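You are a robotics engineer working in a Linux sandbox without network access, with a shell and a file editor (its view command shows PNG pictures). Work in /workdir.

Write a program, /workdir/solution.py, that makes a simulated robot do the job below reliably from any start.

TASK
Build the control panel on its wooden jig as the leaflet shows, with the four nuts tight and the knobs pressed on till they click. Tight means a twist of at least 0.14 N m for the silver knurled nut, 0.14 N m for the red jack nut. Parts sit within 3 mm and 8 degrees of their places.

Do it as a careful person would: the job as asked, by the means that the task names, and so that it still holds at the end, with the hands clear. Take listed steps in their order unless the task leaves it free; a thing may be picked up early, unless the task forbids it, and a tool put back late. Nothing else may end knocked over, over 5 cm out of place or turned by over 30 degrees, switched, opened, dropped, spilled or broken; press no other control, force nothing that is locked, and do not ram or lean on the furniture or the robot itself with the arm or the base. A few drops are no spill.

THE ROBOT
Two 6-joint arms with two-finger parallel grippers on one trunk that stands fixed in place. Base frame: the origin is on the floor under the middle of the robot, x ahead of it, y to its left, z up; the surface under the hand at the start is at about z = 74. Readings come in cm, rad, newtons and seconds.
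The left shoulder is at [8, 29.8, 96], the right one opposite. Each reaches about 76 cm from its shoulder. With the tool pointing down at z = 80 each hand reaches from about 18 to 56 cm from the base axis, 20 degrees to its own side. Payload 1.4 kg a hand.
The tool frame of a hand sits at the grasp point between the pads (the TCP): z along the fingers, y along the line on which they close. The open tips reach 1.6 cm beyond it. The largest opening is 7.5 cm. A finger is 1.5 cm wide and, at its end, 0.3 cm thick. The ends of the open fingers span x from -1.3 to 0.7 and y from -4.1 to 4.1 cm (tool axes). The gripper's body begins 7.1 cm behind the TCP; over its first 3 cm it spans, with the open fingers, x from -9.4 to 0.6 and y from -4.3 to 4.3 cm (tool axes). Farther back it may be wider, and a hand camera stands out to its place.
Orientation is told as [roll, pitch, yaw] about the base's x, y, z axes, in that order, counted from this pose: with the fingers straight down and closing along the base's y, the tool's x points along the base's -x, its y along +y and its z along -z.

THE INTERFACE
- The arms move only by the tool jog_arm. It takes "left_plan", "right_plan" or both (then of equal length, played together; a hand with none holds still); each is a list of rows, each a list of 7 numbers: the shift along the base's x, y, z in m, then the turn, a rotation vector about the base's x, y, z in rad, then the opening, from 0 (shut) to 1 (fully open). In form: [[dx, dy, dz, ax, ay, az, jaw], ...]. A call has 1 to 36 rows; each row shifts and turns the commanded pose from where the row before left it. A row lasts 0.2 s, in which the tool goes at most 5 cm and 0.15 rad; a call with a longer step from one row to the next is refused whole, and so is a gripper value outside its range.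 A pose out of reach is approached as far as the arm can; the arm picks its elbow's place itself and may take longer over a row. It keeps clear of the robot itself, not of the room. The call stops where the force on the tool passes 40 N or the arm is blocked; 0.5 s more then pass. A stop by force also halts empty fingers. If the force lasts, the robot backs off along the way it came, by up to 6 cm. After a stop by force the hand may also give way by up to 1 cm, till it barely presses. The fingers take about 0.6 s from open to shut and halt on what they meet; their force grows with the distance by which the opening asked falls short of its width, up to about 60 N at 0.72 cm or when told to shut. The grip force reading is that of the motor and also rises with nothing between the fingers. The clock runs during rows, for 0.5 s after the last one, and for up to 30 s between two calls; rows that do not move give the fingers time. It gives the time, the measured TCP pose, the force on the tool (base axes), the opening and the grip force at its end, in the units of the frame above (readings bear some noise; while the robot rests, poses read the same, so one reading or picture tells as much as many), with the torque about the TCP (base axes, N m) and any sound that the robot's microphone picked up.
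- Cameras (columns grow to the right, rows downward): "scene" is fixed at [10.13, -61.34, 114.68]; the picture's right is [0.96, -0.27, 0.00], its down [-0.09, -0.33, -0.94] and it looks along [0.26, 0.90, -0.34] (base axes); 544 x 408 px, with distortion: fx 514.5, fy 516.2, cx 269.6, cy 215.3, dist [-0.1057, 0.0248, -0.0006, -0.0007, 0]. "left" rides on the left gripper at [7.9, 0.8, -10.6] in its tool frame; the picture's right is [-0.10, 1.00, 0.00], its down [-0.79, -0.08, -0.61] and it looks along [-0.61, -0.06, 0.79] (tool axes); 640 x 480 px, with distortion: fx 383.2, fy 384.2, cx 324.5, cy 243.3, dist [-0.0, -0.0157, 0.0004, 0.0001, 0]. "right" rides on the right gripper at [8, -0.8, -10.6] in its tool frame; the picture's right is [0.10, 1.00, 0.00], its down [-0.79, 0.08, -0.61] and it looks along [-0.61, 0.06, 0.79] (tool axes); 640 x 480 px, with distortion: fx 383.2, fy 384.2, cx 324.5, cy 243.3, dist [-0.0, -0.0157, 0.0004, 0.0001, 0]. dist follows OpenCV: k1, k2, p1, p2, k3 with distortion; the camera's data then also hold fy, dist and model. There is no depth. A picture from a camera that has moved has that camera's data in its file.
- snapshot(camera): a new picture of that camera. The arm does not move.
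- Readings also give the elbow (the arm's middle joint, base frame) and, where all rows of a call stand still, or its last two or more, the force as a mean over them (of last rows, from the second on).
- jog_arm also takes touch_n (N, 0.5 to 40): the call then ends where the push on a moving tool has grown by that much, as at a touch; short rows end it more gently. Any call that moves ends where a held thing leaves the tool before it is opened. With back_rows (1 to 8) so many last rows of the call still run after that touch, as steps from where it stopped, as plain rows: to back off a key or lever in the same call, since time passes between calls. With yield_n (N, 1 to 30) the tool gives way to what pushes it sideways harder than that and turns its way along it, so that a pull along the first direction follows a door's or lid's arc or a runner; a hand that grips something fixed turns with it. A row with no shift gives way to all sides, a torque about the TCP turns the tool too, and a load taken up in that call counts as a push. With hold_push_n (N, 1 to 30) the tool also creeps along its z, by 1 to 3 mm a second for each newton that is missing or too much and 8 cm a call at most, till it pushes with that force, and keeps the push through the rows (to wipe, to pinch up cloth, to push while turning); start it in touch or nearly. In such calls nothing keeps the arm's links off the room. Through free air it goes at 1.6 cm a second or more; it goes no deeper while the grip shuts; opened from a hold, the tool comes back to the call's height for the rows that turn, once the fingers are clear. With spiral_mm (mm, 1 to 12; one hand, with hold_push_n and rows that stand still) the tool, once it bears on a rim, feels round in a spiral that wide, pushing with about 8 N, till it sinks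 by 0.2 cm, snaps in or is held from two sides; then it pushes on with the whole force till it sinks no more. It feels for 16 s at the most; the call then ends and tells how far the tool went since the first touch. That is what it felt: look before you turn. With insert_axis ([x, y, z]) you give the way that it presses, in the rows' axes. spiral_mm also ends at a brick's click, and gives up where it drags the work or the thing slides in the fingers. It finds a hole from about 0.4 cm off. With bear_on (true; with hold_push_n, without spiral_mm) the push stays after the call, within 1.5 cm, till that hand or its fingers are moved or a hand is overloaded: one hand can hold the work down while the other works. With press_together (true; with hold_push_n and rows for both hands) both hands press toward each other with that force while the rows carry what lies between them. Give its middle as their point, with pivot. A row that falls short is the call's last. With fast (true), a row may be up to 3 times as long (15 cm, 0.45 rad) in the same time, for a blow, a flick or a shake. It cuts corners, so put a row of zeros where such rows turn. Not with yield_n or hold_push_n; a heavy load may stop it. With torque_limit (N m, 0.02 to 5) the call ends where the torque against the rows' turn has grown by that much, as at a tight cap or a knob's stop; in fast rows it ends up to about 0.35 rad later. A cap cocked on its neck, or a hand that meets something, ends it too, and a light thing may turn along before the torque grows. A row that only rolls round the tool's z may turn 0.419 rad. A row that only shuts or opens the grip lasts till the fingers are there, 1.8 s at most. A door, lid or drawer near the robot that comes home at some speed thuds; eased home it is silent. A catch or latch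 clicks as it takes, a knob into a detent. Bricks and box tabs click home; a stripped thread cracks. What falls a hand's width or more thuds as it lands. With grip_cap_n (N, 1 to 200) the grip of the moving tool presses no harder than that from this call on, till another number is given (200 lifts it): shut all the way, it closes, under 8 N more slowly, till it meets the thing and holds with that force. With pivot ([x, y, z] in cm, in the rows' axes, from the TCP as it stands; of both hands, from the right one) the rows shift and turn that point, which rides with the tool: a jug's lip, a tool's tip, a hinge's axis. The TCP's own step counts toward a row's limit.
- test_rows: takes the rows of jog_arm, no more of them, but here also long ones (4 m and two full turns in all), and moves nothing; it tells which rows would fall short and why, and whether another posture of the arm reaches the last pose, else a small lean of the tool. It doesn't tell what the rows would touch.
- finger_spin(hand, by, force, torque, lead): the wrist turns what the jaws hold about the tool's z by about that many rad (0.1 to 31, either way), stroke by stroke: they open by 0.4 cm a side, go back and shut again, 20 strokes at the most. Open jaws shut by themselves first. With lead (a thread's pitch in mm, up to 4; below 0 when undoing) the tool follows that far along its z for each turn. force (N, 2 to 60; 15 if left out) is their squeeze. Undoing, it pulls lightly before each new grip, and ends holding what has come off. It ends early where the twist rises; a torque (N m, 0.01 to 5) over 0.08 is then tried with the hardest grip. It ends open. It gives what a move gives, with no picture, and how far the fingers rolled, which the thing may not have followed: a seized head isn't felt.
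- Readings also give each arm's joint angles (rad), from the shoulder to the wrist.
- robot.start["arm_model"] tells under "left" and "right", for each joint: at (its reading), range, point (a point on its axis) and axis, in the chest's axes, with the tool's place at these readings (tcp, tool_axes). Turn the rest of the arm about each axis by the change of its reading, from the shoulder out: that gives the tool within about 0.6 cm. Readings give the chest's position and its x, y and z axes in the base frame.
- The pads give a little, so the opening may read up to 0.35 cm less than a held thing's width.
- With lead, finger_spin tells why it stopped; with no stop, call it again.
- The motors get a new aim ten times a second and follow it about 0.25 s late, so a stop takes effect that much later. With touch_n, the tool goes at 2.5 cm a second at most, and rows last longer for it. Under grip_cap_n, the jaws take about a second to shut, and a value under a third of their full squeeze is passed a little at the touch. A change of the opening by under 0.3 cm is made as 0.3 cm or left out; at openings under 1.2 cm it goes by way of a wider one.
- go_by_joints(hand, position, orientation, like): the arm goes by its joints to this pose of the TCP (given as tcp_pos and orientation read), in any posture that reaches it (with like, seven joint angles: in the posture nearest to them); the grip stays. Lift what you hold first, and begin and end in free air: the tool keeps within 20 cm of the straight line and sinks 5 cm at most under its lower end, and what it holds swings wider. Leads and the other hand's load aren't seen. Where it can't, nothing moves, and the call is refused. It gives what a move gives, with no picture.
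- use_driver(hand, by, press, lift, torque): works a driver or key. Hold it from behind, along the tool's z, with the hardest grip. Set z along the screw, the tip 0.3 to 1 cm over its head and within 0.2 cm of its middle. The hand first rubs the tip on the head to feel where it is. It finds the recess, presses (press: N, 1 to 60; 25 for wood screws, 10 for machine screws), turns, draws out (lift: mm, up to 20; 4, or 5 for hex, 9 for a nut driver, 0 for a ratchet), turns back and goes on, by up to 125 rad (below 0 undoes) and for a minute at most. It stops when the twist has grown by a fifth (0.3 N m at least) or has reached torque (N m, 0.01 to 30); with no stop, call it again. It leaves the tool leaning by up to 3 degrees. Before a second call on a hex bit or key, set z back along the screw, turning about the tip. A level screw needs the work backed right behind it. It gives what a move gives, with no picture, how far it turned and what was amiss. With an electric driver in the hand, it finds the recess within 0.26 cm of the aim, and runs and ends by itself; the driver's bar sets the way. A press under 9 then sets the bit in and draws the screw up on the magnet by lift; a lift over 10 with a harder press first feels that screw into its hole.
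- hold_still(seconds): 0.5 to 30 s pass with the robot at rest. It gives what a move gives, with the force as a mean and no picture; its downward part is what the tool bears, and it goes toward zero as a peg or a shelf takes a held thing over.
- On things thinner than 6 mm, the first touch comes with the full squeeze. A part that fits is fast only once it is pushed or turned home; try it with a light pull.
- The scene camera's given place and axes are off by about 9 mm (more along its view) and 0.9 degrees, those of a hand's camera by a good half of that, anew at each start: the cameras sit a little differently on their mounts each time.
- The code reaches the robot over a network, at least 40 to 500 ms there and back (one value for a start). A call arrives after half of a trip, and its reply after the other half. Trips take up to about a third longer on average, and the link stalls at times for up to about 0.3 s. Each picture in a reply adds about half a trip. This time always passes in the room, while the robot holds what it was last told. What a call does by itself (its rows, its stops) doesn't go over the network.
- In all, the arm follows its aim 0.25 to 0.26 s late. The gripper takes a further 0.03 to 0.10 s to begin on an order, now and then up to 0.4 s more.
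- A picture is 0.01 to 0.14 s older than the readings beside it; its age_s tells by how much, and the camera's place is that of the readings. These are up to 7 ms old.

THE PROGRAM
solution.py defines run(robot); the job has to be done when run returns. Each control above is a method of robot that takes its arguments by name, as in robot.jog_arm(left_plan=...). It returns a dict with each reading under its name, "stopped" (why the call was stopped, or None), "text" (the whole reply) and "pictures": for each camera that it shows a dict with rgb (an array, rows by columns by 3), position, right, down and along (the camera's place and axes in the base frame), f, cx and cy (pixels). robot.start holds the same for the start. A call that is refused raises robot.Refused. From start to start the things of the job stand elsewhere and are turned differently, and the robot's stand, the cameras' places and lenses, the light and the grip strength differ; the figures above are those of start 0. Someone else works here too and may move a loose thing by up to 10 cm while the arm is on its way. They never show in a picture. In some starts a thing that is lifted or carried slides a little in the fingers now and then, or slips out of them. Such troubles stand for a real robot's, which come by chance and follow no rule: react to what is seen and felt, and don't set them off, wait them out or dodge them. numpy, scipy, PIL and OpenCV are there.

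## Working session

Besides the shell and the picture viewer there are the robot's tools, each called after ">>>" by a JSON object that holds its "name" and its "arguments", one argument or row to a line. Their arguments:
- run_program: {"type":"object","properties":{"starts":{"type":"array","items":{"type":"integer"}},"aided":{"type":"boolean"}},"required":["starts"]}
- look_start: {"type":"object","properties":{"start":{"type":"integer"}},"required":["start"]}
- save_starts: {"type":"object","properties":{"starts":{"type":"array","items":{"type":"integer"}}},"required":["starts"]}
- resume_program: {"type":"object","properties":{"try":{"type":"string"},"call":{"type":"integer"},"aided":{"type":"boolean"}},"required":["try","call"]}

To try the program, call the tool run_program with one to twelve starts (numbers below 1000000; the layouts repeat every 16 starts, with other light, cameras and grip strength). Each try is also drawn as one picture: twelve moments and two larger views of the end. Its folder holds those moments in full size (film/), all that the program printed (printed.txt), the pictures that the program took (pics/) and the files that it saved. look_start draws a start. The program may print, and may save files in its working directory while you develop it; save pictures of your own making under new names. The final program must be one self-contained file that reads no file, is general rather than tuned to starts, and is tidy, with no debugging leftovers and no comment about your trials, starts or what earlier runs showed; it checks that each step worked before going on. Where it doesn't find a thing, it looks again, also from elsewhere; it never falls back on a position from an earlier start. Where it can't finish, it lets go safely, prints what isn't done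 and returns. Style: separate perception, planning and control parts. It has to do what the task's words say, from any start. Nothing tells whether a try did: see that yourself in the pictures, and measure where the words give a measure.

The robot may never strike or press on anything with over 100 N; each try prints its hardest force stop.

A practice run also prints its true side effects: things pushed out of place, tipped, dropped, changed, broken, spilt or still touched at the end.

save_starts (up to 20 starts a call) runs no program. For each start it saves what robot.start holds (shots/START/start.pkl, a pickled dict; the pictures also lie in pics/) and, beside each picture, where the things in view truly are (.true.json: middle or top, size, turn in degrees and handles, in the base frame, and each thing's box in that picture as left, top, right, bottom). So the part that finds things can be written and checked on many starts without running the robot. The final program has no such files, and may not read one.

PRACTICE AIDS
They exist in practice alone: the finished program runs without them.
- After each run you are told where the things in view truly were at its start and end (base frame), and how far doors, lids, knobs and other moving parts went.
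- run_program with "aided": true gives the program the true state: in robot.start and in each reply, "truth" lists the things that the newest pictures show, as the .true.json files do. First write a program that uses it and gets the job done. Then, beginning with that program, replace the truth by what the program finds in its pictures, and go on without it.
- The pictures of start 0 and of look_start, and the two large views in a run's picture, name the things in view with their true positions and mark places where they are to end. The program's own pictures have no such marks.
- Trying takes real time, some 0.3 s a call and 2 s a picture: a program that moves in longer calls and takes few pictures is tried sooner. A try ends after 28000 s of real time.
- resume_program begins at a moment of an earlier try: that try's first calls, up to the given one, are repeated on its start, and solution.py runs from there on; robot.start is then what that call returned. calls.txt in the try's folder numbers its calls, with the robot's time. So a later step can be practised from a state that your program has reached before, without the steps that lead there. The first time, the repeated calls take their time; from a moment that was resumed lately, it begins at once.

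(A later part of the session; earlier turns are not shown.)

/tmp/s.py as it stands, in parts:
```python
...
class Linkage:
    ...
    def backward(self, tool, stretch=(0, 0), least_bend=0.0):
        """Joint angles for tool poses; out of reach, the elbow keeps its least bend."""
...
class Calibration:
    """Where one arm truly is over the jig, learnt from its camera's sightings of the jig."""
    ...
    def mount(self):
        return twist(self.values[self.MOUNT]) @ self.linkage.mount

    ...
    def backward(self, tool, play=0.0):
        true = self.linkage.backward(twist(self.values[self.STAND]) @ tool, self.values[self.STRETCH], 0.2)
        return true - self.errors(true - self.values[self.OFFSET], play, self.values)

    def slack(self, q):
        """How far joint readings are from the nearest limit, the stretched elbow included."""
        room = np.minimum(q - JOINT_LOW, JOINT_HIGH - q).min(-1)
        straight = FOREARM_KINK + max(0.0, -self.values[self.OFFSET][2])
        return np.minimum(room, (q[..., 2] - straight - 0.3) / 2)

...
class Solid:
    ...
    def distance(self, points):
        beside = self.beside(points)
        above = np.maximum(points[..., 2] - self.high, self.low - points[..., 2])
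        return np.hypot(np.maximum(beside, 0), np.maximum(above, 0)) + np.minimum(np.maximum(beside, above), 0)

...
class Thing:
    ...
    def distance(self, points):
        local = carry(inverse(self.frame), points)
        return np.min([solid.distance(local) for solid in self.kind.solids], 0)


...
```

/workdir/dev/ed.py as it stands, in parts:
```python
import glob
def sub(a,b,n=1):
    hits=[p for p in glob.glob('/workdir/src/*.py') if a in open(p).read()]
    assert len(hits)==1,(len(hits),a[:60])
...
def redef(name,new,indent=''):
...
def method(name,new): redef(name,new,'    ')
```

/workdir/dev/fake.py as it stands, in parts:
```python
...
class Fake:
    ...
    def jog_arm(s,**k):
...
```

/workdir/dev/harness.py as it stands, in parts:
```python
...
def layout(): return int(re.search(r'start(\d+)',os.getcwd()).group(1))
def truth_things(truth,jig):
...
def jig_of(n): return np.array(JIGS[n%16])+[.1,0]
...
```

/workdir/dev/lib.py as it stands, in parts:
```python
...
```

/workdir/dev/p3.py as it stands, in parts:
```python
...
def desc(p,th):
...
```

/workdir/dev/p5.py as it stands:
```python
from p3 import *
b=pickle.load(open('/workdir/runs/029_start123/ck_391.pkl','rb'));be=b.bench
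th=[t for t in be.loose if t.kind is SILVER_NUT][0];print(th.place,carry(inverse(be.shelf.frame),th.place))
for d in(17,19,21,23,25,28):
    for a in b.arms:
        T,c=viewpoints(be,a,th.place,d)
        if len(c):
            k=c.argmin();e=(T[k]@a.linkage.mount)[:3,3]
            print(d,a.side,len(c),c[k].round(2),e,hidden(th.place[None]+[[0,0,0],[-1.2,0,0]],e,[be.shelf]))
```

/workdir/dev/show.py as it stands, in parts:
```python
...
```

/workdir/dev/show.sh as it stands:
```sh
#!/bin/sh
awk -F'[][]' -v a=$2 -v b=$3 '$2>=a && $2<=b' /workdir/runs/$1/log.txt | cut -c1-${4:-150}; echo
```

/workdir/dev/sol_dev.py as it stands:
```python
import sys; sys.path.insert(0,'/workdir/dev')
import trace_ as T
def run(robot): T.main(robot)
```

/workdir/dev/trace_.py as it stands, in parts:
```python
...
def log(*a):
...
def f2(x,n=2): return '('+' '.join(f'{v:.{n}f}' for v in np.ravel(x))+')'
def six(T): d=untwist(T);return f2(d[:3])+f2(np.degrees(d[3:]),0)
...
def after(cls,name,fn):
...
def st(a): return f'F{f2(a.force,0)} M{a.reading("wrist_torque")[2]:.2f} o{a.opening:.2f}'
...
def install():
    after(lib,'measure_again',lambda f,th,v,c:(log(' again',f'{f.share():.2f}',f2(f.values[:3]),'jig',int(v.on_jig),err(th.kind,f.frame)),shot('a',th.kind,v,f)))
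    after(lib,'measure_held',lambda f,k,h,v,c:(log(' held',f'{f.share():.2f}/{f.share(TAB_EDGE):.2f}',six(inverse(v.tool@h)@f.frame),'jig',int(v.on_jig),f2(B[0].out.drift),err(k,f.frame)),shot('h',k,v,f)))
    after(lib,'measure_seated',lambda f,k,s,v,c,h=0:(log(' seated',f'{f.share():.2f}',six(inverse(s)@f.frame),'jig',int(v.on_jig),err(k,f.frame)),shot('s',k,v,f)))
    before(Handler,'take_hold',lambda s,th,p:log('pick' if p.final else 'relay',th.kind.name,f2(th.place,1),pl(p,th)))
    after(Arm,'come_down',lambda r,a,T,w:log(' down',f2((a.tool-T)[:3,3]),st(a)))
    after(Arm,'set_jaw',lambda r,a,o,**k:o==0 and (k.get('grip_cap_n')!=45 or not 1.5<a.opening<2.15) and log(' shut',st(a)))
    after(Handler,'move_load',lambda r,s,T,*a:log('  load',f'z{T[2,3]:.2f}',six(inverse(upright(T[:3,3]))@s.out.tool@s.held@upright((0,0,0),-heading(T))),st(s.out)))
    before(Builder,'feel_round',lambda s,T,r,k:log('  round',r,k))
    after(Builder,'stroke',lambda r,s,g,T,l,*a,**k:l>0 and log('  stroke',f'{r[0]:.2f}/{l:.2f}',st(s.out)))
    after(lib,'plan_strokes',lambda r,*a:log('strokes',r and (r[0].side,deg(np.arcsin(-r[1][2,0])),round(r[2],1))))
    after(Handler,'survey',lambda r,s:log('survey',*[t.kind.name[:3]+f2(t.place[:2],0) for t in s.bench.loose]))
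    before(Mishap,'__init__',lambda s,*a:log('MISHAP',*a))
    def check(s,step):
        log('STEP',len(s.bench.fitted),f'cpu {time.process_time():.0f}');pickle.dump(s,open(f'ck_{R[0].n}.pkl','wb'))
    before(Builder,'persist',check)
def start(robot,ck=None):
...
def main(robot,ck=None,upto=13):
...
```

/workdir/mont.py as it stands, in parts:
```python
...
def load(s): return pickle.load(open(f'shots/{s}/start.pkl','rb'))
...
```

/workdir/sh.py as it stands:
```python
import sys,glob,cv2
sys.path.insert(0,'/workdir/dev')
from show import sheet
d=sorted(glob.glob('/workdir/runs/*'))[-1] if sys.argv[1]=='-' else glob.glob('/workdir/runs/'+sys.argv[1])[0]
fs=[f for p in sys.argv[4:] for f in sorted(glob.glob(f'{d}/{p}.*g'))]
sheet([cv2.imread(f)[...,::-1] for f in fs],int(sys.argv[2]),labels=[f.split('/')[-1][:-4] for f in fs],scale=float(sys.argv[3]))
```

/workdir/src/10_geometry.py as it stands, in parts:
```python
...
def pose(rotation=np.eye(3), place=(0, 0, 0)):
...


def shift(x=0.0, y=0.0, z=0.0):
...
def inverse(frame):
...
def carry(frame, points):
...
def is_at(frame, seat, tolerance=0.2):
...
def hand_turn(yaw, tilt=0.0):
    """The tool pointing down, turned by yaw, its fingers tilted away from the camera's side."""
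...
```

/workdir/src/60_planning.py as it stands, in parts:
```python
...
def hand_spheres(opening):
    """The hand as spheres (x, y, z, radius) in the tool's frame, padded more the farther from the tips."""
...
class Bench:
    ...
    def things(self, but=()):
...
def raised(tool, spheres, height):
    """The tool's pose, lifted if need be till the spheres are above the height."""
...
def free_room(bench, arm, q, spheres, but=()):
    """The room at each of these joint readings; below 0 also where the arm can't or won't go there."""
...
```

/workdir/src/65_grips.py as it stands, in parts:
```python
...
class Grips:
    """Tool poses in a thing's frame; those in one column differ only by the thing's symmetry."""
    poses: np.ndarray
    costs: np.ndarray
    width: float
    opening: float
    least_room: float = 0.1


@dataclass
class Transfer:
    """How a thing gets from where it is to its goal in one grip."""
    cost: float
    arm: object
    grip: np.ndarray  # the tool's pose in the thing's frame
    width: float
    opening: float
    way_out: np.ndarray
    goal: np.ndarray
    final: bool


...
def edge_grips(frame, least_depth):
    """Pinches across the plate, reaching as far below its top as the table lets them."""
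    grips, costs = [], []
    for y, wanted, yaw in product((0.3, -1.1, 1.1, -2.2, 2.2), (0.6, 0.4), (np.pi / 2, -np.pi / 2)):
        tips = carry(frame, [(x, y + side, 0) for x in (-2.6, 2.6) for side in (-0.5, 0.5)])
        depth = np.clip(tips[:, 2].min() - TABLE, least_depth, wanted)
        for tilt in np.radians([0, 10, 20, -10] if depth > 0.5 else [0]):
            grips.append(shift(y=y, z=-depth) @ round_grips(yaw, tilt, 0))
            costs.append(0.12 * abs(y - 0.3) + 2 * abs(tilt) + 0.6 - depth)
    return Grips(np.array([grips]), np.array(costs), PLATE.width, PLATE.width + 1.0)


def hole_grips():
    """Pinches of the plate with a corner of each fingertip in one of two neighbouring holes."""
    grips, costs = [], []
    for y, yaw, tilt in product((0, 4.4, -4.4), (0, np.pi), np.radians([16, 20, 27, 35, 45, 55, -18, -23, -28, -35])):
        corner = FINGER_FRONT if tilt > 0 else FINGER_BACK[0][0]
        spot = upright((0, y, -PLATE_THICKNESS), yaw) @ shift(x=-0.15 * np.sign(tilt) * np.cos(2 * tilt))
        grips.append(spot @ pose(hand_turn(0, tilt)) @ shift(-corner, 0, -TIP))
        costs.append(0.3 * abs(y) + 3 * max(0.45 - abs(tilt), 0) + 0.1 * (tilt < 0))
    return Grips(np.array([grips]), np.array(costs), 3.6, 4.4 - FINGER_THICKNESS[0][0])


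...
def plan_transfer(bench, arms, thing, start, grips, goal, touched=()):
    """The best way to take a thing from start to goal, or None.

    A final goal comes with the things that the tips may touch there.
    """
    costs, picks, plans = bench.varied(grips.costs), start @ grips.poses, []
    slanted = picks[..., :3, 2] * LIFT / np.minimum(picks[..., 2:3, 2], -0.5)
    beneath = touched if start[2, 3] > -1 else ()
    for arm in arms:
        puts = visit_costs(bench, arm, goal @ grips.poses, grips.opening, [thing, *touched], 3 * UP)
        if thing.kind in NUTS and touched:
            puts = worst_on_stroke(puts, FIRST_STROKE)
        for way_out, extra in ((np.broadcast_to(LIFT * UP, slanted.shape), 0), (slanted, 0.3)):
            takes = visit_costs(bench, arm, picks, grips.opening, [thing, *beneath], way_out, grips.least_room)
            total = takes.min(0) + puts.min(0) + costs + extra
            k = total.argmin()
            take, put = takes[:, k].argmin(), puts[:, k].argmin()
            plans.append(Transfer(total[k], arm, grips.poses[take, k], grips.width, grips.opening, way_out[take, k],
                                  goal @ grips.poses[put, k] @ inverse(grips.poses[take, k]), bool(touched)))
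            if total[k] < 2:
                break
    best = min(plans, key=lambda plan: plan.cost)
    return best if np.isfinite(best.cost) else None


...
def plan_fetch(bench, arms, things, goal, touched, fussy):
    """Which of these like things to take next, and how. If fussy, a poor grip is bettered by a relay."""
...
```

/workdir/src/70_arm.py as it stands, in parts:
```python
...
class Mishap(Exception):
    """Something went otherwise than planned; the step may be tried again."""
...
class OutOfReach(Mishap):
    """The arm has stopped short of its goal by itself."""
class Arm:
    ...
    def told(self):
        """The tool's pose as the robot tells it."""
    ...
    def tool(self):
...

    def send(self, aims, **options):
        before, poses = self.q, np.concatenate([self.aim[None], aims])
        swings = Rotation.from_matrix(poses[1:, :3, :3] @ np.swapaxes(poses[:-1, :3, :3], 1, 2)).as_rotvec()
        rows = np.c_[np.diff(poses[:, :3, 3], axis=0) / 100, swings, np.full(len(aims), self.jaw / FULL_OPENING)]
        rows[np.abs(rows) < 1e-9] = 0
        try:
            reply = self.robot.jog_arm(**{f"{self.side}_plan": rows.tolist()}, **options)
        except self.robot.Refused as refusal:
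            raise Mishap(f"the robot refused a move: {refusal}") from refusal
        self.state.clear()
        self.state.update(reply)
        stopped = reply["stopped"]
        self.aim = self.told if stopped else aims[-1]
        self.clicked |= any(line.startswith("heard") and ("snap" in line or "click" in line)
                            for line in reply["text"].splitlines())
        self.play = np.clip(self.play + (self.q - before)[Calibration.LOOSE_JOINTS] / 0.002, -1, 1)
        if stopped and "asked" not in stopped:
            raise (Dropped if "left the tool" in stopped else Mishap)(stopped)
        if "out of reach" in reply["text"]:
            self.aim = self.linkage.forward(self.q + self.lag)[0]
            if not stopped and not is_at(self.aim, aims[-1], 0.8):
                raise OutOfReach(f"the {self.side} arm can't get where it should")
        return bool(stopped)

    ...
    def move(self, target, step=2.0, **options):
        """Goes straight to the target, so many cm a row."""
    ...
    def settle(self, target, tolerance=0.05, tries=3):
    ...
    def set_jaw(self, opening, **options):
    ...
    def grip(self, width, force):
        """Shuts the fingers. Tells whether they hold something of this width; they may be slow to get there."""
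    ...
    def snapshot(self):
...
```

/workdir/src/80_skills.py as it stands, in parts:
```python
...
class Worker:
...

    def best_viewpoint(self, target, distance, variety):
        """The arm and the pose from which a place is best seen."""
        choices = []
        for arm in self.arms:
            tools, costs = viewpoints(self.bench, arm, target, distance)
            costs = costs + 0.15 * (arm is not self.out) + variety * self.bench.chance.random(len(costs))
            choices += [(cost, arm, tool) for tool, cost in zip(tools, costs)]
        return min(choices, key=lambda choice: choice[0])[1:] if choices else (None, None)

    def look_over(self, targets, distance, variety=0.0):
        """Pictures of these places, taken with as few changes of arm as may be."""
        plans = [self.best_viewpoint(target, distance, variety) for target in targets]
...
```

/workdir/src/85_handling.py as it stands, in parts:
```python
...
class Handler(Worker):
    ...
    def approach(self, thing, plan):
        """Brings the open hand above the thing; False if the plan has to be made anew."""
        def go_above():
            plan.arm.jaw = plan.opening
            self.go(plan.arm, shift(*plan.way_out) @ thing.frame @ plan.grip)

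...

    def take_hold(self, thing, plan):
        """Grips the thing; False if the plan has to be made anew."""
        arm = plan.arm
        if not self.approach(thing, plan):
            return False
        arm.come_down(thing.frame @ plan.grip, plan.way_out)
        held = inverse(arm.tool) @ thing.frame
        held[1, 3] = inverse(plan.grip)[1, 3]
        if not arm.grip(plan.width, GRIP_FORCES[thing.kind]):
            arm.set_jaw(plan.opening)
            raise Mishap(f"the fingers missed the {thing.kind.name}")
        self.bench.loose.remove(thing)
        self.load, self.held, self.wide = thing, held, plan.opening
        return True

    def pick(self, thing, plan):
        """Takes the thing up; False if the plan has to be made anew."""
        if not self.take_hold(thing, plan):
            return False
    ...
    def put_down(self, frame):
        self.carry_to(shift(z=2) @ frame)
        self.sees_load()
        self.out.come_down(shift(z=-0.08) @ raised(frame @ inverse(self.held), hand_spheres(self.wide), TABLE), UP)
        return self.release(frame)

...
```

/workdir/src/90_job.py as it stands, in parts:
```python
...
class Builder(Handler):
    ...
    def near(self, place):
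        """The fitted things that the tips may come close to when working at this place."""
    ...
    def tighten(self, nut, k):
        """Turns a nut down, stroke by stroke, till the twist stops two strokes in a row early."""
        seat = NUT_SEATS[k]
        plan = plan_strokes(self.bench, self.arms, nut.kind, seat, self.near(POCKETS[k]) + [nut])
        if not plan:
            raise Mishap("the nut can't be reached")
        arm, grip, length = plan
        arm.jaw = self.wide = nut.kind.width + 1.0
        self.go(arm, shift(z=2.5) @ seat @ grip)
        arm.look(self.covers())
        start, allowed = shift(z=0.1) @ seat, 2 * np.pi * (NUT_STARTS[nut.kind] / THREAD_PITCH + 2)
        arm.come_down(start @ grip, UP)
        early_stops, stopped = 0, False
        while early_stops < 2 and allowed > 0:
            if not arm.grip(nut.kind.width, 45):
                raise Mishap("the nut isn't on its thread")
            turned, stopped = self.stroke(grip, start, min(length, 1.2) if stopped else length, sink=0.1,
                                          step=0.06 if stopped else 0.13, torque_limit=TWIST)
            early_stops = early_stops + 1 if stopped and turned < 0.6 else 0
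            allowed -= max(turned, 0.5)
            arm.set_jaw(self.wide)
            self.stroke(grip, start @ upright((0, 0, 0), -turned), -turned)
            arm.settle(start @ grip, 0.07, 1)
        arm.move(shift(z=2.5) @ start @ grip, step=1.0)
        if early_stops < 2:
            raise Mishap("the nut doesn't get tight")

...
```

```bash
cd /workdir; cat > dev/e7.py <<'E'
from ed import *
redef('viewpoints','''
def behind_shelf(bench, eyes, place):
    """For each place of the camera, whether the robot's shelf hides this place from it."""
    sight = place + np.linspace(0, 1, 20)[:, None] * (eyes[..., None, :] - place)
    return bench.shelf.distance(sight).min(-1) < 0.4


def viewpoints(bench, arm, target, distance):
    """Tool poses from which the camera has the target clear of the fingers, and what speaks against each."""
    yaws, tilts = (grid.ravel() for grid in np.meshgrid(YAWS, np.radians(np.arange(-10, 36, 5))))
    axes = hand_turn(yaws, tilts)
    eyes = target - distance * axes @ [-0.39, 0, 0.92]
    tools = pose(axes, eyes - axes @ arm.linkage.mount[:3, 3])
    q = arm.calibration.backward(tools)
    good = (arm.calibration.slack(q) > 0.05) & (tools[:, 2, 3] > TRAVEL_HEIGHT + 2)
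    good[good] = free_room(bench, arm, q[good], hand_spheres(FULL_OPENING)) > 1.0
    costs = 2 * tilts + 0.25 * np.abs(q[:, 5]) + np.abs(q[:, 4] - np.pi / 2)
    for nearer, weight in ((0, 3), (0.8, 1.5), (3, 0.4), (5.5, 0.4)):
        costs[good] += weight * behind_shelf(bench, eyes[good], target - [nearer, 0, 0])
    return tools[good], costs[good]
''')
sub('''            total = takes.min(0) + puts.min(0) + costs + extra
''','''            eyes = way_out + (picks @ arm.linkage.mount)[..., :3, 3]
            takes += 0.8 * behind_shelf(bench, eyes, start[:3, 3] - [0.5, 0, 0])
            total = takes.min(0) + puts.min(0) + costs + extra
''')
method('best_viewpoint','''
    def best_viewpoint(self, target, distance, variety):
        """The arm and the pose from which a place is best seen; from farther off if need be."""
        best = np.inf, None, None
        for farther, arm in product((0, 3, 6), self.arms):
            if best[0] > farther / 3 + 1.0 + variety / 2 or not farther:
                tools, costs = viewpoints(self.bench, arm, target, distance + farther)
                costs += farther / 3 + 0.15 * (arm is not self.out) + variety * self.bench.chance.random(len(costs))
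                best = min([best] + [(cost, arm, tool) for cost, tool in zip(costs, tools)], key=lambda one: one[0])
        return best[1:]
''')
E
cd dev; python e7.py; cat >> p5.py <<'E'
print(b.best_viewpoint(th.place,19,0)[1][:3,3])
t0=time.time();t,p=plan_fetch(be,b.arms,[th],shift(z=.6)@NUT_SEATS[2],b.near(POCKETS[2]),True);print(desc(p,th),p.final,time.time()-t0)
E
python p5.py; cd ..; cat > solution.py <<'E'
import sys; sys.path.insert(0,'/workdir/dev')
import trace_ as T
from trace_ import *
def run(robot):
    def pic(tag):
        a=T.B[0].out;v=a.snapshot();th=[t for t in truth_things(T.R[0].truth,jig_of(layout())) if t.kind is PLATE][0]
        mine=[t for t in T.B[0].bench.loose if t.kind is PLATE][0]
        log(tag,'true',f2(th.place),'mine',six(mine.frame),'tool in plate',six(inverse(mine.frame)@a.tool@pose(hand_turn(0)).T),a.opening)
        sv(f'{T.R[0].n:04}{tag}',v,carry(mine.frame,FIXED_EDGES[PLATE].points),crop=(170,150,490,330),scale=3)
    after(Arm,'come_down',lambda *a:pic('d'))
    def g(r,*a):
        pic('g');raise KeyboardInterrupt
    after(Arm,'grip',g)
    try: T.main(robot,ck='/workdir/runs/029_start115/ck_171.pkl',upto=6)
    except KeyboardInterrupt: pass
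E
```

```text
[-16.03  15.56  -2.5 ] [18.038  5.812 74.039]
19 left 3 5.32 [-20.292  15.56   16.001] [ True  True]
19 right 6 5.31 [-20.227  14.82   16.001] [ True  True]
21 left 1 5.32 [-20.741  15.56   17.949] [ True  True]
21 right 8 1.76 [-0.679 12.853 11.549] [False False]
23 left 5 1.28 [-2.104 18.015 15.617] [False False]
23 right 14 0.99 [-3.522 15.56  16.781] [False False]
25 left 13 0.73 [-4.491 17.594 19.563] [False False]
25 right 23 0.68 [-4.491 13.525 19.563] [False False]
28 left 115 0.52 [-17.121  21.745  24.765] [False False]
28 right 124 0.5 [-17.121   9.374  24.765] [False False]
[-12.971  14.78    6.484]
r2.3/y0/yaw10/t-25s False 2.0202996730804443
```

>>> {"name": "resume_program", "arguments": {
  "try": "029_start115",
  "call": 171,
  "aided": true
}}

```text
start 115: the program ran to its end; ended at 357 s after 9 calls; force stops 0; side effects: none; picture: runs/030_start115/film.png
truly, at the start (base frame, cm): large volume potentiometer middle [52.7, 6.1, 75.8], turned 16.0 degrees; large volume potentiometer middle [33.6, 7.1, 75.8], turned -55.0 degrees; blue tone potentiometer middle [58.9, -7.8, 75.8], turned 53.0 degrees; black jack socket middle [47.4, -23.5, 75.0], turned -172.0 degrees; tapered control panel middle [35.9, -14.7, 74.7], turned -85.0 degrees; silver knurled nut middle [28.7, 0.8, 74.4], turned -7.0 degrees; silver knurled nut middle [27.8, -22.6, 74.4], turned 11.0 degrees; silver knurled nut middle [52.3, -6.4, 74.4], turned -44.0 degrees; red jack nut middle [33.8, -1.7, 74.4], turned -20.0 degrees; black skirted knob middle [51.3, -1.2, 74.9], turned -22.0 degrees; black skirted knob middle [28.1, -27.9, 74.9], turned -126.0 degrees; black skirted knob middle [47.7, -30.2, 74.9], turned -158.0 degrees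; steel pole piece middle [37.0, -38.0, 75.8], turned -90.0 degrees; steel pole piece middle [41.0, -38.0, 75.8], turned -90.0 degrees; steel pole piece middle [45.0, -38.0, 75.8], turned -90.0 degrees; steel pole piece middle [37.0, -42.0, 75.8], turned -90.0 degrees
truly, at the end (base frame, cm): large volume potentiometer middle [43.3, -7.9, 77.7], turned -91.0 degrees; large volume potentiometer middle [43.5, -3.4, 77.7], turned -90.0 degrees; blue tone potentiometer middle [43.5, -12.1, 77.7], turned -90.0 degrees; black jack socket middle [43.4, -16.6, 76.9], turned -90.0 degrees; tapered control panel middle [35.9, -14.6, 74.7], turned -85.0 degrees; silver knurled nut middle [28.7, 0.8, 74.4], turned -7.0 degrees; silver knurled nut middle [27.8, -22.6, 74.4], turned 11.0 degrees; silver knurled nut middle [52.3, -6.4, 74.4], turned -44.0 degrees; red jack nut middle [33.8, -1.7, 74.4], turned -20.0 degrees; black skirted knob middle [51.3, -1.2, 74.9], turned -22.0 degrees; black skirted knob middle [28.1, -27.9, 74.9], turned -126.0 degrees; black skirted knob middle [47.7, -30.2, 74.9], turned -158.0 degrees; steel pole piece middle [37.0, -38.0, 75.8], turned -90.0 degrees; steel pole piece middle [41.0, -38.0, 75.8], turned -90.0 degrees; steel pole piece middle [45.0, -38.0, 75.8], turned -90.0 degrees; steel pole piece middle [49.0, -38.0, 75.8], turned -90.0 degrees
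```

```bash
cd /workdir; cat runs/030*/log.txt; python sh.py '030*' 2 0.8 '*a' '*d' '*g'
```

```text
[171] STEP 4 cpu 0
[171] relay plate (-7.2 -4.6 -1.7) right cost 1.5 yaw 5 tilt 3 out(0.0 0.0 4.5)
[173]  again 0.96 (0.02 -0.02 -0.06) jig 1 err(0.0 0.0 -0.1)0
[177] d true (-7.20 -4.70 -1.70) mine (-7.16 -4.67 -1.62)(0 18 5) tool in plate (-0.15 -0.03 1.50)(-0 -20 -0) 4.15
[177]  down (-0.05 -0.03 0.01) F(-1 -1 1) M0.02 o4.15
[178]  shut F(-1 -1 0) M0.02 o0.00
[179]  shut F(-1 -1 1) M0.00 o0.00
[180] g true (-7.20 -4.60 -1.70) mine (-7.16 -4.67 -1.62)(0 18 5) tool in plate (-0.08 -0.00 1.55)(-0 -20 -0) 0.0
```

View /workdir/v/a.png

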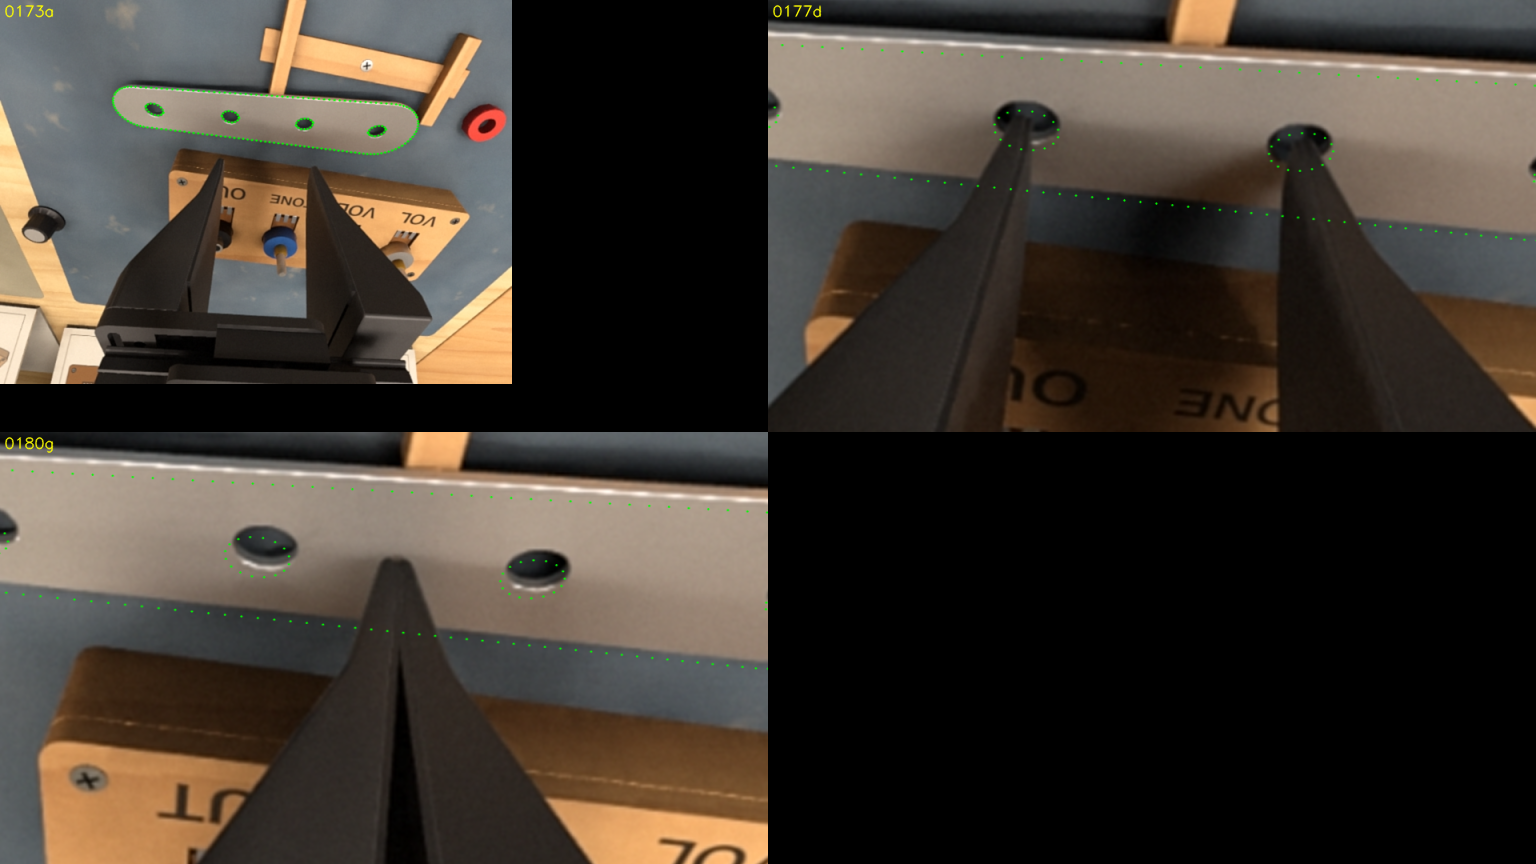

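```bash
cd /workdir; cat > dev/e8.py <<'E'
from ed import *
sub('''    least_room: float = 0.1

''','''    least_room: float = 0.1
    depths: tuple = (0.0,)  # how much lower to reach, try by try

''')
sub('''    grip: np.ndarray  # the tool's pose in the thing's frame
    width: float
    opening: float
''','''    grips: Grips
    grip: np.ndarray  # the tool's pose in the thing's frame
''')
sub('''Transfer(total[k], arm, grips.poses[take, k], grips.width, grips.opening, way_out[take, k],''','''Transfer(total[k], arm, grips, grips.poses[take, k], way_out[take, k],''')
sub('PLATE.width, PLATE.width + 1.0)','PLATE.width, PLATE.width + 1.0, depths=(0.05, 0.2))')
sub('3.6, 4.4 - FINGER_THICKNESS[0][0])','3.6, 4.4 - FINGER_THICKNESS[0][0], depths=(0.15, 0.35))')
sub('plan.arm.jaw = plan.opening','plan.arm.jaw = plan.grips.opening')
method('take_hold','''
    def take_hold(self, thing, plan):
        """Grips the thing; False if the plan has to be made anew."""
        arm, grips = plan.arm, plan.grips
        if not self.approach(thing, plan):
            return False
        self.wide = grips.opening
        for depth in grips.depths:
            arm.come_down(thing.frame @ plan.grip, plan.way_out, depth)
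            held = inverse(arm.tool) @ thing.frame
            held[1, 3] = inverse(plan.grip)[1, 3]
            if arm.grip(grips.width, GRIP_FORCES[thing.kind]):
                self.bench.loose.remove(thing)
                self.load, self.held = thing, held
                return True
            arm.set_jaw(self.wide)
        raise Mishap(f"the fingers missed the {thing.kind.name}")
''')
method('come_down','''
    def come_down(self, target, way_out, depth=0.0):
        """Ends a move at the target or so far below it, the last bit so gently that the tips may meet something."""
        near = shift(*0.6 * way_out / way_out[2]) @ target
        self.move(near, step=1.2)
        self.settle(near, 0.08, 2)
        self.move(shift(z=-depth) @ target, step=0.3, touching=True)
''')
sub('self.out.come_down(shift(z=-0.08) @ raised(frame @ inverse(self.held), hand_spheres(self.wide), TABLE), UP)','self.out.come_down(raised(frame @ inverse(self.held), hand_spheres(self.wide), TABLE), UP, 0.08)')
E
cd dev; python e8.py; sed -i "s/lambda r,a,T,w:log(' down'/lambda r,a,T,*w:log(' down'/" trace_.py; cd ..; ls runs/029_start119/ck_*; cat > solution.py <<'E'
import sys; sys.path.insert(0,'/workdir/dev')
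import trace_ as T
from trace_ import *
def run(robot):
    def sd(r,a,aims,**k): log('   sent',len(aims),'tool',f2(a.tool[:3,3]),'told-aim',f2(a.told[:3,3]-aims[-1][:3,3]),'lag',f2(a.lag,3),f'o{a.opening:.2f}')
    after(Arm,'send',sd)
    try: T.main(robot,ck=max((f for f in glob.glob('/workdir/runs/029_start119/ck_*') if int(f.split('_')[-1][:-4])<625),key=lambda f:int(f.split('_')[-1][:-4])),upto=9)
    except KeyboardInterrupt: pass
E
```

```text
runs/029_start119/ck_0.pkl
runs/029_start119/ck_176.pkl
runs/029_start119/ck_196.pkl
runs/029_start119/ck_232.pkl
runs/029_start119/ck_303.pkl
runs/029_start119/ck_405.pkl
runs/029_start119/ck_52.pkl
runs/029_start119/ck_551.pkl
runs/029_start119/ck_668.pkl
runs/029_start119/ck_768.pkl
runs/029_start119/ck_794.pkl
runs/029_start119/ck_822.pkl
runs/029_start119/ck_847.pkl
runs/029_start119/ck_98.pkl
```

>>> {"name": "resume_program", "arguments": {
  "try": "029_start119",
  "call": 551,
  "aided": true
}}

```text
start 119: the program ran to its end; ended at 1428 s after 118 calls; force stops 0; side effects: none; picture: runs/031_start119/film.png
truly, at the start (base frame, cm): large volume potentiometer middle [55.5, 1.6, 75.8], turned -78.0 degrees; large volume potentiometer middle [33.8, 3.6, 75.8], turned -1.0 degrees; blue tone potentiometer middle [42.6, 4.0, 75.8], turned -148.0 degrees; black jack socket middle [53.2, 6.9, 75.0], turned 156.0 degrees; tapered control panel middle [32.0, -11.7, 74.1], turned -91.0 degrees; silver knurled nut middle [41.4, -22.6, 74.4], turned 117.0 degrees; silver knurled nut middle [50.3, -20.5, 74.4], turned -100.0 degrees; silver knurled nut middle [42.9, -31.1, 74.4], turned 58.0 degrees; red jack nut middle [49.3, -2.0, 74.4], turned 128.0 degrees; black skirted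 knob middle [34.3, 9.7, 74.9], turned -175.0 degrees; black skirted knob middle [49.3, -28.0, 74.9], turned -122.0 degrees; black skirted knob middle [43.8, -16.3, 74.9], turned 175.0 degrees; steel pole piece middle [32.0, -38.0, 75.8], turned -90.0 degrees; steel pole piece middle [36.0, -38.0, 75.8], turned -90.0 degrees; steel pole piece middle [40.0, -38.0, 75.8], turned -90.0 degrees; steel pole piece middle [44.0, -38.0, 75.8], turned -90.0 degrees
truly, at the end (base frame, cm): large volume potentiometer middle [38.5, -7.8, 77.7], turned -92.0 degrees; large volume potentiometer middle [38.4, -3.4, 77.7], turned -91.0 degrees; blue tone potentiometer middle [38.4, -12.2, 77.7], turned -92.0 degrees; black jack socket middle [38.4, -16.6, 76.9], turned -90.0 degrees; tapered control panel middle [39.0, -10.0, 77.4], turned -90.0 degrees; silver knurled nut middle [39.0, -3.4, 77.9], turned -145.0 degrees; silver knurled nut middle [39.0, -7.8, 77.9], turned 8.0 degrees; silver knurled nut middle [39.0, -12.2, 77.9], turned 109.0 degrees; red jack nut middle [49.3, -2.0, 74.4], turned 128.0 degrees; black skirted knob middle [34.3, 9.7, 74.9], turned -175.0 degrees; black skirted knob middle [49.3, -28.0, 74.9], turned -122.0 degrees; black skirted knob middle [43.8, -16.3, 74.9], turned 175.0 degrees; steel pole piece middle [32.0, -42.0, 75.8], turned -90.0 degrees; steel pole piece middle [32.0, -38.0, 75.8], turned -90.0 degrees; steel pole piece middle [36.0, -42.0, 75.8], turned -90.0 degrees; steel pole piece middle [36.0, -38.0, 75.8], turned -90.0 degrees
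Mishap: the nut isn't on its thread
done 669
```

```bash
cd /workdir; dev/show.sh 031_start119 612 660
```

```text
[612]    sent 26 tool (0.81 -2.17 2.78) told-aim (-0.01 0.02 -0.27) lag (0.002 -0.005 -0.004 0.010 0.005 -0.015) o1.63
[612]   stroke 3.31/3.32 F(1 -2 5) M0.04 o1.63
[613]    sent 1 tool (0.77 -2.19 2.74) told-aim (-0.05 0.01 -0.31) lag (0.002 -0.005 -0.004 0.010 0.005 -0.015) o2.72
[614]    sent 26 tool (0.89 -2.14 2.81) told-aim (-0.09 0.07 -0.39) lag (0.002 -0.005 -0.004 0.010 0.005 -0.015) o2.72
[615]    sent 1 tool (0.87 -2.12 2.76) told-aim (-0.14 0.13 -0.44) lag (0.002 -0.005 -0.004 0.010 0.005 -0.015) o2.72
[616]    sent 1 tool (0.84 -2.13 2.76) told-aim (-0.15 0.09 -0.44) lag (-0.000 -0.006 -0.006 0.014 0.005 -0.017) o1.63
[617]    sent 26 tool (0.80 -2.24 2.74) told-aim (-0.01 0.00 -0.38) lag (-0.000 -0.006 -0.006 0.014 0.005 -0.017) o1.63
[617]   stroke 3.31/3.32 F(2 0 2) M0.03 o1.63
[618]    sent 1 tool (0.80 -2.25 2.73) told-aim (-0.02 0.00 -0.39) lag (-0.000 -0.006 -0.006 0.014 0.005 -0.017) o2.72
[619]    sent 26 tool (0.93 -2.31 2.74) told-aim (-0.08 -0.03 -0.53) lag (-0.000 -0.006 -0.006 0.014 0.005 -0.017) o2.72
[620]    sent 1 tool (0.93 -2.31 2.74) told-aim (-0.08 -0.04 -0.53) lag (-0.000 -0.006 -0.006 0.014 0.005 -0.017) o2.72
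[621]    sent 1 tool (0.90 -2.32 2.78) told-aim (-0.10 -0.06 -0.49) lag (0.001 -0.008 -0.005 0.015 0.004 -0.020) o1.67
[622]    sent 26 tool (0.80 -2.20 2.76) told-aim (0.02 0.02 -0.44) lag (0.001 -0.008 -0.005 0.015 0.004 -0.020) o1.67
[622]   stroke 3.31/3.32 F(2 0 0) M0.02 o1.67
[623]    sent 1 tool (0.72 -2.24 2.85) told-aim (-0.08 0.00 -0.35) lag (0.001 -0.008 -0.005 0.015 0.004 -0.020) o2.69
[624]    sent 26 tool (0.80 -2.37 2.82) told-aim (-0.20 -0.12 -0.53) lag (0.001 -0.008 -0.005 0.015 0.004 -0.020) o2.69
[625]    sent 1 tool (0.79 -2.34 2.82) told-aim (-0.20 -0.10 -0.52) lag (0.001 -0.008 -0.005 0.015 0.004 -0.020) o2.69
[626]    sent 1 tool (0.84 -2.30 2.90) told-aim (-0.15 -0.07 -0.44) lag (0.000 -0.008 -0.008 0.017 0.003 -0.023) o1.67
[627]    sent 26 tool (0.80 -2.23 2.83) told-aim (-0.03 -0.02 -0.41) lag (0.000 -0.008 -0.008 0.017 0.003 -0.023) o1.67
[627]   stroke 3.31/3.32 F(1 -0 4) M0.03 o1.67
[628]    sent 1 tool (0.73 -2.26 2.82) told-aim (-0.12 -0.00 -0.42) lag (0.000 -0.008 -0.008 0.017 0.003 -0.023) o2.69
[629]    sent 26 tool (0.95 -2.18 2.95) told-aim (-0.10 0.03 -0.43) lag (0.000 -0.008 -0.008 0.017 0.003 -0.023) o2.69
[630]    sent 1 tool (0.96 -2.17 2.96) told-aim (-0.10 0.04 -0.42) lag (0.000 -0.008 -0.008 0.017 0.003 -0.023) o2.69
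[631]    sent 1 tool (0.89 -2.14 2.96) told-aim (-0.16 0.06 -0.41) lag (0.000 -0.007 -0.008 0.018 0.005 -0.024) o1.67
[632]    sent 26 tool (0.82 -2.25 2.86) told-aim (0.02 -0.01 -0.36) lag (0.000 -0.007 -0.008 0.018 0.005 -0.024) o1.67
[632]   stroke 3.31/3.32 F(1 -1 4) M0.07 o1.67
[633]    sent 1 tool (0.64 -2.33 2.75) told-aim (-0.16 -0.09 -0.47) lag (0.000 -0.007 -0.008 0.018 0.005 -0.024) o2.65
[634]    sent 26 tool (1.01 -2.19 2.92) told-aim (-0.03 0.05 -0.45) lag (0.000 -0.007 -0.008 0.018 0.005 -0.024) o2.65
[635]    sent 1 tool (1.01 -2.19 2.91) told-aim (-0.03 0.04 -0.46) lag (0.000 -0.007 -0.008 0.018 0.005 -0.024) o2.65
[636]    sent 1 tool (0.90 -2.28 2.93) told-aim (-0.14 -0.05 -0.43) lag (0.001 -0.010 -0.004 0.015 0.004 -0.026) o1.63
[637] STOP stopped in row 7 (right hand): the torque grew by the amount asked; the commanded pose is now the measured one
[637]    sent 26 tool (0.85 -2.25 2.90) told-aim (0.58 0.23 -0.21) lag (0.001 -0.010 -0.004 0.015 0.004 -0.026) o1.63
[637]   stroke 0.76/3.32 F(1 1 2) M-0.01 o1.63
[638]    sent 1 tool (0.82 -2.34 2.86) told-aim (-0.03 -0.10 -0.04) lag (0.001 -0.010 -0.004 0.015 0.004 -0.026) o2.72
[639]    sent 7 tool (0.89 -2.34 3.25) told-aim (-0.10 -0.10 -0.11) lag (0.001 -0.010 -0.004 0.015 0.004 -0.026) o2.72
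[640]    sent 1 tool (1.01 -2.23 3.40) told-aim (-0.01 0.06 0.04) lag (0.001 -0.010 -0.004 0.015 0.004 -0.026) o2.72
[641]    sent 1 tool (0.96 -2.26 3.44) told-aim (-0.03 -0.02 0.08) lag (-0.001 -0.005 -0.004 0.011 0.001 -0.016) o0.44
[641]  shut F(1 1 1) M-0.01 o0.44
[642]    sent 1 tool (0.95 -2.29 3.43) told-aim (-0.05 -0.03 0.07) lag (-0.001 -0.005 -0.004 0.011 0.001 -0.016) o0.44
[642]  shut F(1 0 2) M-0.01 o0.44
[642] MISHAP the nut isn't on its thread
[643]    sent 1 tool (1.00 -2.26 3.45) told-aim (-0.01 0.02 0.09) lag (-0.001 -0.005 -0.004 0.011 0.001 -0.016) o2.75
[644]    sent 4 tool (1.02 -2.36 7.39) told-aim (0.02 -0.11 0.03) lag (-0.001 -0.005 -0.004 0.011 0.001 -0.016) o2.75
[645]    sent 32 tool (3.14 -1.93 5.78) told-aim (0.02 -0.12 0.02) lag (0.000 -0.001 -0.004 0.008 0.000 -0.008) o7.51
[646]  seated 0.95 (0.06 -0.05 -0.25)(1 1 0) jig 1 err(0.1 -0.0 -0.3)
[647]    sent 9 tool (2.17 -0.95 7.58) told-aim (0.01 -0.12 0.06) lag (0.001 -0.003 0.004 -0.004 -0.003 0.002) o7.51
[648]  seated 0.95 (0.05 -0.03 -0.22)(0 1 -0) jig 1 err(0.0 -0.0 -0.2)
[649]    sent 3 tool (1.62 -0.76 9.31) told-aim (0.08 -0.00 -0.10) lag (0.003 -0.004 0.007 -0.009 0.001 0.002) o7.51
[650]  seated 0.84 (-0.03 -0.04 0.50)(2 -0 -0) jig 1 err(-0.0 -0.0 0.5)
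[650] strokes ('right', np.float64(0.0), np.float64(3.3))
[651]    sent 22 tool (0.77 -2.37 5.37) told-aim (-0.03 -0.18 -0.01) lag (0.002 -0.008 0.011 -0.009 0.001 0.001) o2.69
[653]    sent 2 tool (0.73 -2.15 3.60) told-aim (-0.19 -0.06 0.08) lag (0.003 0.003 -0.005 0.004 -0.000 -0.001) o2.69
[654]    sent 1 tool (0.77 -2.20 3.52) told-aim (-0.23 -0.07 0.03) lag (0.000 0.006 -0.009 0.006 -0.002 -0.004) o2.69
[655]    sent 1 tool (1.01 -2.26 3.55) told-aim (-0.05 -0.10 0.06) lag (-0.001 0.007 -0.012 0.007 -0.001 -0.003) o2.69
[656]    sent 3 tool (1.12 -2.22 3.03) told-aim (0.13 -0.14 0.15) lag (0.000 0.008 -0.012 0.008 -0.001 -0.001) o2.69
[656]  down (0.19 0.02 0.11) F(-0 0 -0) M0.04 o2.69
[657]    sent 1 tool (1.02 -2.35 2.88) told-aim (-0.03 -0.15 0.00) lag (0.000 0.008 -0.012 0.008 -0.001 -0.001) o1.63
[658] STOP stopped in row 4 (right hand): the torque grew by the amount asked; the commanded pose is now the measured one
[658]    sent 26 tool (0.95 -2.30 2.95) told-aim (0.44 0.19 0.33) lag (0.000 0.008 -0.012 0.008 -0.001 -0.001) o1.63
[658]   stroke 0.19/3.32 F(1 2 3) M-0.12 o1.63
[659]    sent 1 tool (0.95 -2.30 2.94) told-aim (-0.01 0.01 -0.01) lag (0.000 0.008 -0.012 0.008 -0.001 -0.001) o2.72
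[660]    sent 2 tool (0.86 -2.24 2.81) told-aim (-0.17 -0.10 -0.07) lag (0.000 0.008 -0.012 0.008 -0.001 -0.001) o2.72
```

```bash
cd /workdir; cat > dev/e9.py <<'E'
from ed import *
method('send','''
    def send(self, aims, **options):
        before, poses = self.q, np.concatenate([self.aim[None], aims])
        swings = Rotation.from_matrix(poses[1:, :3, :3] @ np.swapaxes(poses[:-1, :3, :3], 1, 2)).as_rotvec()
        rows = np.c_[np.diff(poses[:, :3, 3], axis=0) / 100, swings, np.full(len(aims), self.jaw / FULL_OPENING)]
        rows[np.abs(rows) < 1e-9] = 0
        try:
            reply = self.robot.jog_arm(**{f"{self.side}_plan": rows.tolist()}, **options)
        except self.robot.Refused as refusal:
            raise Mishap(f"the robot refused a move: {refusal}") from refusal
        self.state.clear()
        self.state.update(reply)
        self.play = np.clip(self.play + (self.q - before)[Calibration.LOOSE_JOINTS] / 0.002, -1, 1)
        self.clicked |= any(line.startswith("heard") and ("snap" in line or "click" in line)
                            for line in reply["text"].splitlines())
        stopped, fell_short = reply["stopped"], "out of reach" in reply["text"]
        self.aim, self.lag = (self.told, np.zeros(6)) if stopped or fell_short else (aims[-1], self.lag)
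        if stopped and "asked" not in stopped:
            raise (Dropped if "left the tool" in stopped else Mishap)(stopped)
        if fell_short and not is_at(self.aim, aims[-1], 1.0):
            raise OutOfReach(f"the {self.side} arm can't get where it should")
        return bool(stopped)
''')
sub('arm.settle(start @ grip, 0.07, 1)','arm.settle(start @ grip, 0.1, 2)')
E
cd dev; python e9.py; cd ..; cp dev/sol_dev.py solution.py;  dev/show.sh 024_start116 425 470; python - <<'E'
import sys;sys.path.insert(0,'/workdir/dev')
from p3 import *
b=pickle.load(open('/workdir/runs/024_start116/ck_429.pkl','rb'));be=b.bench
for t in be.loose: print(t.kind.name,t.place)
th=[t for t in be.loose if t.kind is SILVER_NUT]
t,p=plan_fetch(be,b.arms,th,shift(z=.6)@NUT_SEATS[2],b.near(POCKETS[2]),True);print(desc(p,t),p.final,p.grips.opening,t.place)
T=t.frame@p.grip;S=hand_spheres(p.grips.opening);P=carry(T,S[:,:3])
for o in be.things([t]):
    d=o.distance(P)-S[:,3];k=d.argmin();print(o.kind.name,d[k].round(2),S[k])
E
```

```text
[429]  seated 0.72 (0.04 -0.05 0.05)(0 1 -0) jig 1 err(0.0 0.0 0.0)
[429] STEP 7 cpu 43
[429] relay silver nut (-5.1 -8.1 -2.5) left cost 2.0 yaw -170 tilt -5 out(0.0 0.0 4.5)
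[433]  again 0.87 (-0.00 0.01 0.00) jig 1 err(0.0 -0.0 0.0)
[437]  down (-0.00 0.51 0.99) F(-10 5 32) M-0.11 o2.94
[438]  shut F(-9 1 30) M-0.02 o0.00
[439]  shut F(-8 2 30) M0.01 o0.00
[440] MISHAP the fingers missed the silver nut
[445]  seated 0.17 (-0.00 0.11 0.74)(-1 0 -0) jig 1 err(-0.0 -4.2 0.7)
[447]  seated 0.14 (0.01 -0.00 0.57)(-0 0 0) jig 1 err(0.0 -4.3 0.6)
[449]  seated 0.21 (0.02 -0.05 0.26)(1 0 0) jig 1 err(0.0 -4.3 0.3)

silver nut [-5.06  -8.053 -2.5  ]
red nut [-11.776 -12.147  -2.5  ]
knob [  7.49  -12.707  -2.5  ]
knob [-5.407  0.36  -2.5  ]
knob [10.316 -7.24  -2.5  ]
l2.0/y-0/yaw-170/t-5 False 2.9 [-5.06  -8.053 -2.5  ]
jig 0.2 [0.6   1.715 1.6   0.   ]
plate rest 2.08 [-2.431 -2.139 -0.8    0.096]
neighbouring work 13.36 [-6.9  4.3 -7.1  0.6]
red nut 3.75 [-3.099  2.478 -1.8    0.136]
knob 10.63 [0.6   1.794 1.15  0.018]
knob 5.13 [ 0.6   -2.478 -1.8    0.136]
knob 10.92 [  8.6   0.  -11.6   3.2]
volume potentiometer 11.54 [ 0.6   -3.876 -5.     0.264]
volume potentiometer 7.82 [ 0.6   -3.057 -3.2    0.192]
tone potentiometer 4.5 [ 0.6   -2.139 -0.8    0.096]
jack socket 3.28 [ 0.6   -1.45   0.     0.064]
plate 4.07 [ 0.6    1.45  -1.8    0.136]
silver nut 11.77 [ 0.6   -3.876 -5.     0.264]
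silver nut 8.39 [ 0.6   -3.876 -5.     0.264]
```

```bash
cd /workdir; cat > solution.py <<'E'
import sys; sys.path.insert(0,'/workdir/dev')
import trace_ as T
from trace_ import *
def run(robot):
    def sd(r,a,aims,**k):
        log('   sent',len(aims),'tool',f2(a.tool[:3,3]),'told-aim',f2(a.told[:3,3]-aims[-1][:3,3]),'lag',f2(a.lag,3),st(a),f2(a.q))
    after(Arm,'send',sd)
    def pic(*a):
        v=T.B[0].out.snapshot();sv('down',v,np.zeros((1,3)));raise KeyboardInterrupt
    after(Arm,'come_down',pic)
    try: T.main(robot,ck='/workdir/runs/024_start116/ck_429.pkl',upto=9)
    except KeyboardInterrupt: pass
E
```

```text
(no output)
```

>>> {"name": "resume_program", "arguments": {
  "try": "024_start116",
  "call": 429,
  "aided": true
}}

```text
start 116: the program ran to its end; ended at 1097 s after 9 calls; force stops 0; side effects: none; picture: runs/032_start116/film.png
truly, at the start (base frame, cm): large volume potentiometer middle [54.8, 8.5, 75.8], turned 37.0 degrees; large volume potentiometer middle [53.0, -2.3, 75.8], turned 115.0 degrees; blue tone potentiometer middle [26.1, 12.2, 75.8], turned 53.0 degrees; black jack socket middle [46.3, 8.0, 75.0], turned 94.0 degrees; tapered control panel middle [27.0, -5.0, 75.1], turned -90.0 degrees; silver knurled nut middle [26.6, -29.3, 74.4], turned -9.0 degrees; silver knurled nut middle [37.4, 8.3, 74.4], turned 117.0 degrees; silver knurled nut middle [33.0, -13.0, 74.4], turned 169.0 degrees; red jack nut middle [26.3, -17.1, 74.4], turned 23.0 degrees; black skirted knob middle [48.4, -12.2, 74.9], turned -22.0 degrees; black skirted knob middle [45.6, -17.7, 74.9], turned -170.0 degrees; black skirted knob middle [32.7, -4.6, 74.9], turned 137.0 degrees; steel pole piece middle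 [32.0, -33.0, 75.8], turned -90.0 degrees; steel pole piece middle [36.0, -33.0, 75.8], turned -90.0 degrees; steel pole piece middle [40.0, -33.0, 75.8], turned -90.0 degrees; steel pole piece middle [44.0, -33.0, 75.8], turned -90.0 degrees
truly, at the end (base frame, cm): blue tone potentiometer middle [38.4, -7.2, 77.7], turned -91.0 degrees; black jack socket middle [38.3, -11.6, 76.9], turned -90.0 degrees; tapered control panel middle [39.0, -5.0, 77.4], turned -90.0 degrees; silver knurled nut middle [33.0, -13.0, 74.4], turned 169.0 degrees; red jack nut middle [26.3, -17.1, 74.4], turned 23.0 degrees; black skirted knob middle [48.4, -12.2, 74.9], turned -22.0 degrees; black skirted knob middle [45.6, -17.7, 74.9], turned -170.0 degrees; black skirted knob middle [32.7, -4.6, 74.9], turned 137.0 degrees; steel pole piece middle [32.0, -33.0, 75.8], turned -90.0 degrees; steel pole piece middle [36.0, -33.0, 75.8], turned -90.0 degrees; steel pole piece middle [40.0, -33.0, 75.8], turned -90.0 degrees; steel pole piece middle [32.0, -37.0, 75.8], turned -90.0 degrees; steel pole piece middle [44.0, -33.0, 75.8], turned -90.0 degrees; green pickup base middle [26.3, -50.5, 76.2], turned -90.0 degrees; steel pole piece middle [36.0, -37.0, 75.8], turned -90.0 degrees; steel pole piece middle [40.0, -37.0, 75.8], turned -90.0 degrees
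```

```bash
cd /workdir; cat runs/032*/log.txt | cut -c1-220; python sh.py '032*' 2 1 '*a' 'down'
```

```text
[429] STEP 7 cpu 1
[429] relay silver nut (-5.1 -8.1 -2.5) left cost 2.0 yaw -170 tilt -5 out(0.0 0.0 4.5)
[430]    sent 31 tool (-12.43 -37.22 20.04) told-aim (0.20 -0.22 -0.06) lag (-0.000 -0.001 -0.004 0.003 -0.001 -0.004) F(1 0 0) M-0.02 o2.73 (-0.45 0.05 1.84 1.31 1.57 -0.43)
[431]    sent 36 tool (-3.44 -6.51 4.18) told-aim (0.25 0.10 -0.12) lag (-0.003 0.002 -0.002 0.003 0.000 0.002) F(1 -1 -1) M0.02 o2.73 (1.08 0.98 1.06 1.07 1.62 -1.86)
[432]    sent 4 tool (-4.95 -7.86 3.52) told-aim (0.04 0.07 -0.19) lag (-0.003 0.002 -0.002 0.003 0.000 0.002) F(-0 1 0) M-0.01 o2.73 (1.12 1.00 1.05 1.06 1.63 -1.89)
[433]  again 0.91 (-0.00 0.01 0.00) jig 1 err(0.0 -0.0 0.0)
[434]    sent 4 tool (-5.06 -8.06 0.24) told-aim (0.06 0.05 0.26) lag (0.002 0.001 -0.006 0.006 0.004 0.003) F(-0 2 1) M0.05 o2.73 (1.13 1.05 1.09 0.96 1.63 -1.89)
[435]    sent 1 tool (-5.07 -8.05 -0.03) told-aim (0.07 0.05 0.15) lag (0.003 0.004 -0.006 0.003 0.006 0.005) F(-2 3 0) M-0.01 o2.73 (1.13 1.06 1.08 0.97 1.63 -1.89)
[436]    sent 1 tool (-5.06 -8.06 -0.08) told-aim (0.09 0.04 0.15) lag (0.004 0.003 -0.001 -0.002 0.007 0.007) F(-0 0 0) M0.00 o2.73 (1.13 1.06 1.07 0.97 1.63 -1.89)
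[437]    sent 3 tool (-5.12 -8.09 -0.77) told-aim (0.05 -0.00 0.10) lag (0.004 0.001 0.004 -0.008 0.008 0.009) F(-0 2 0) M0.03 o2.73 (1.13 1.07 1.09 0.94 1.63 -1.89)
```

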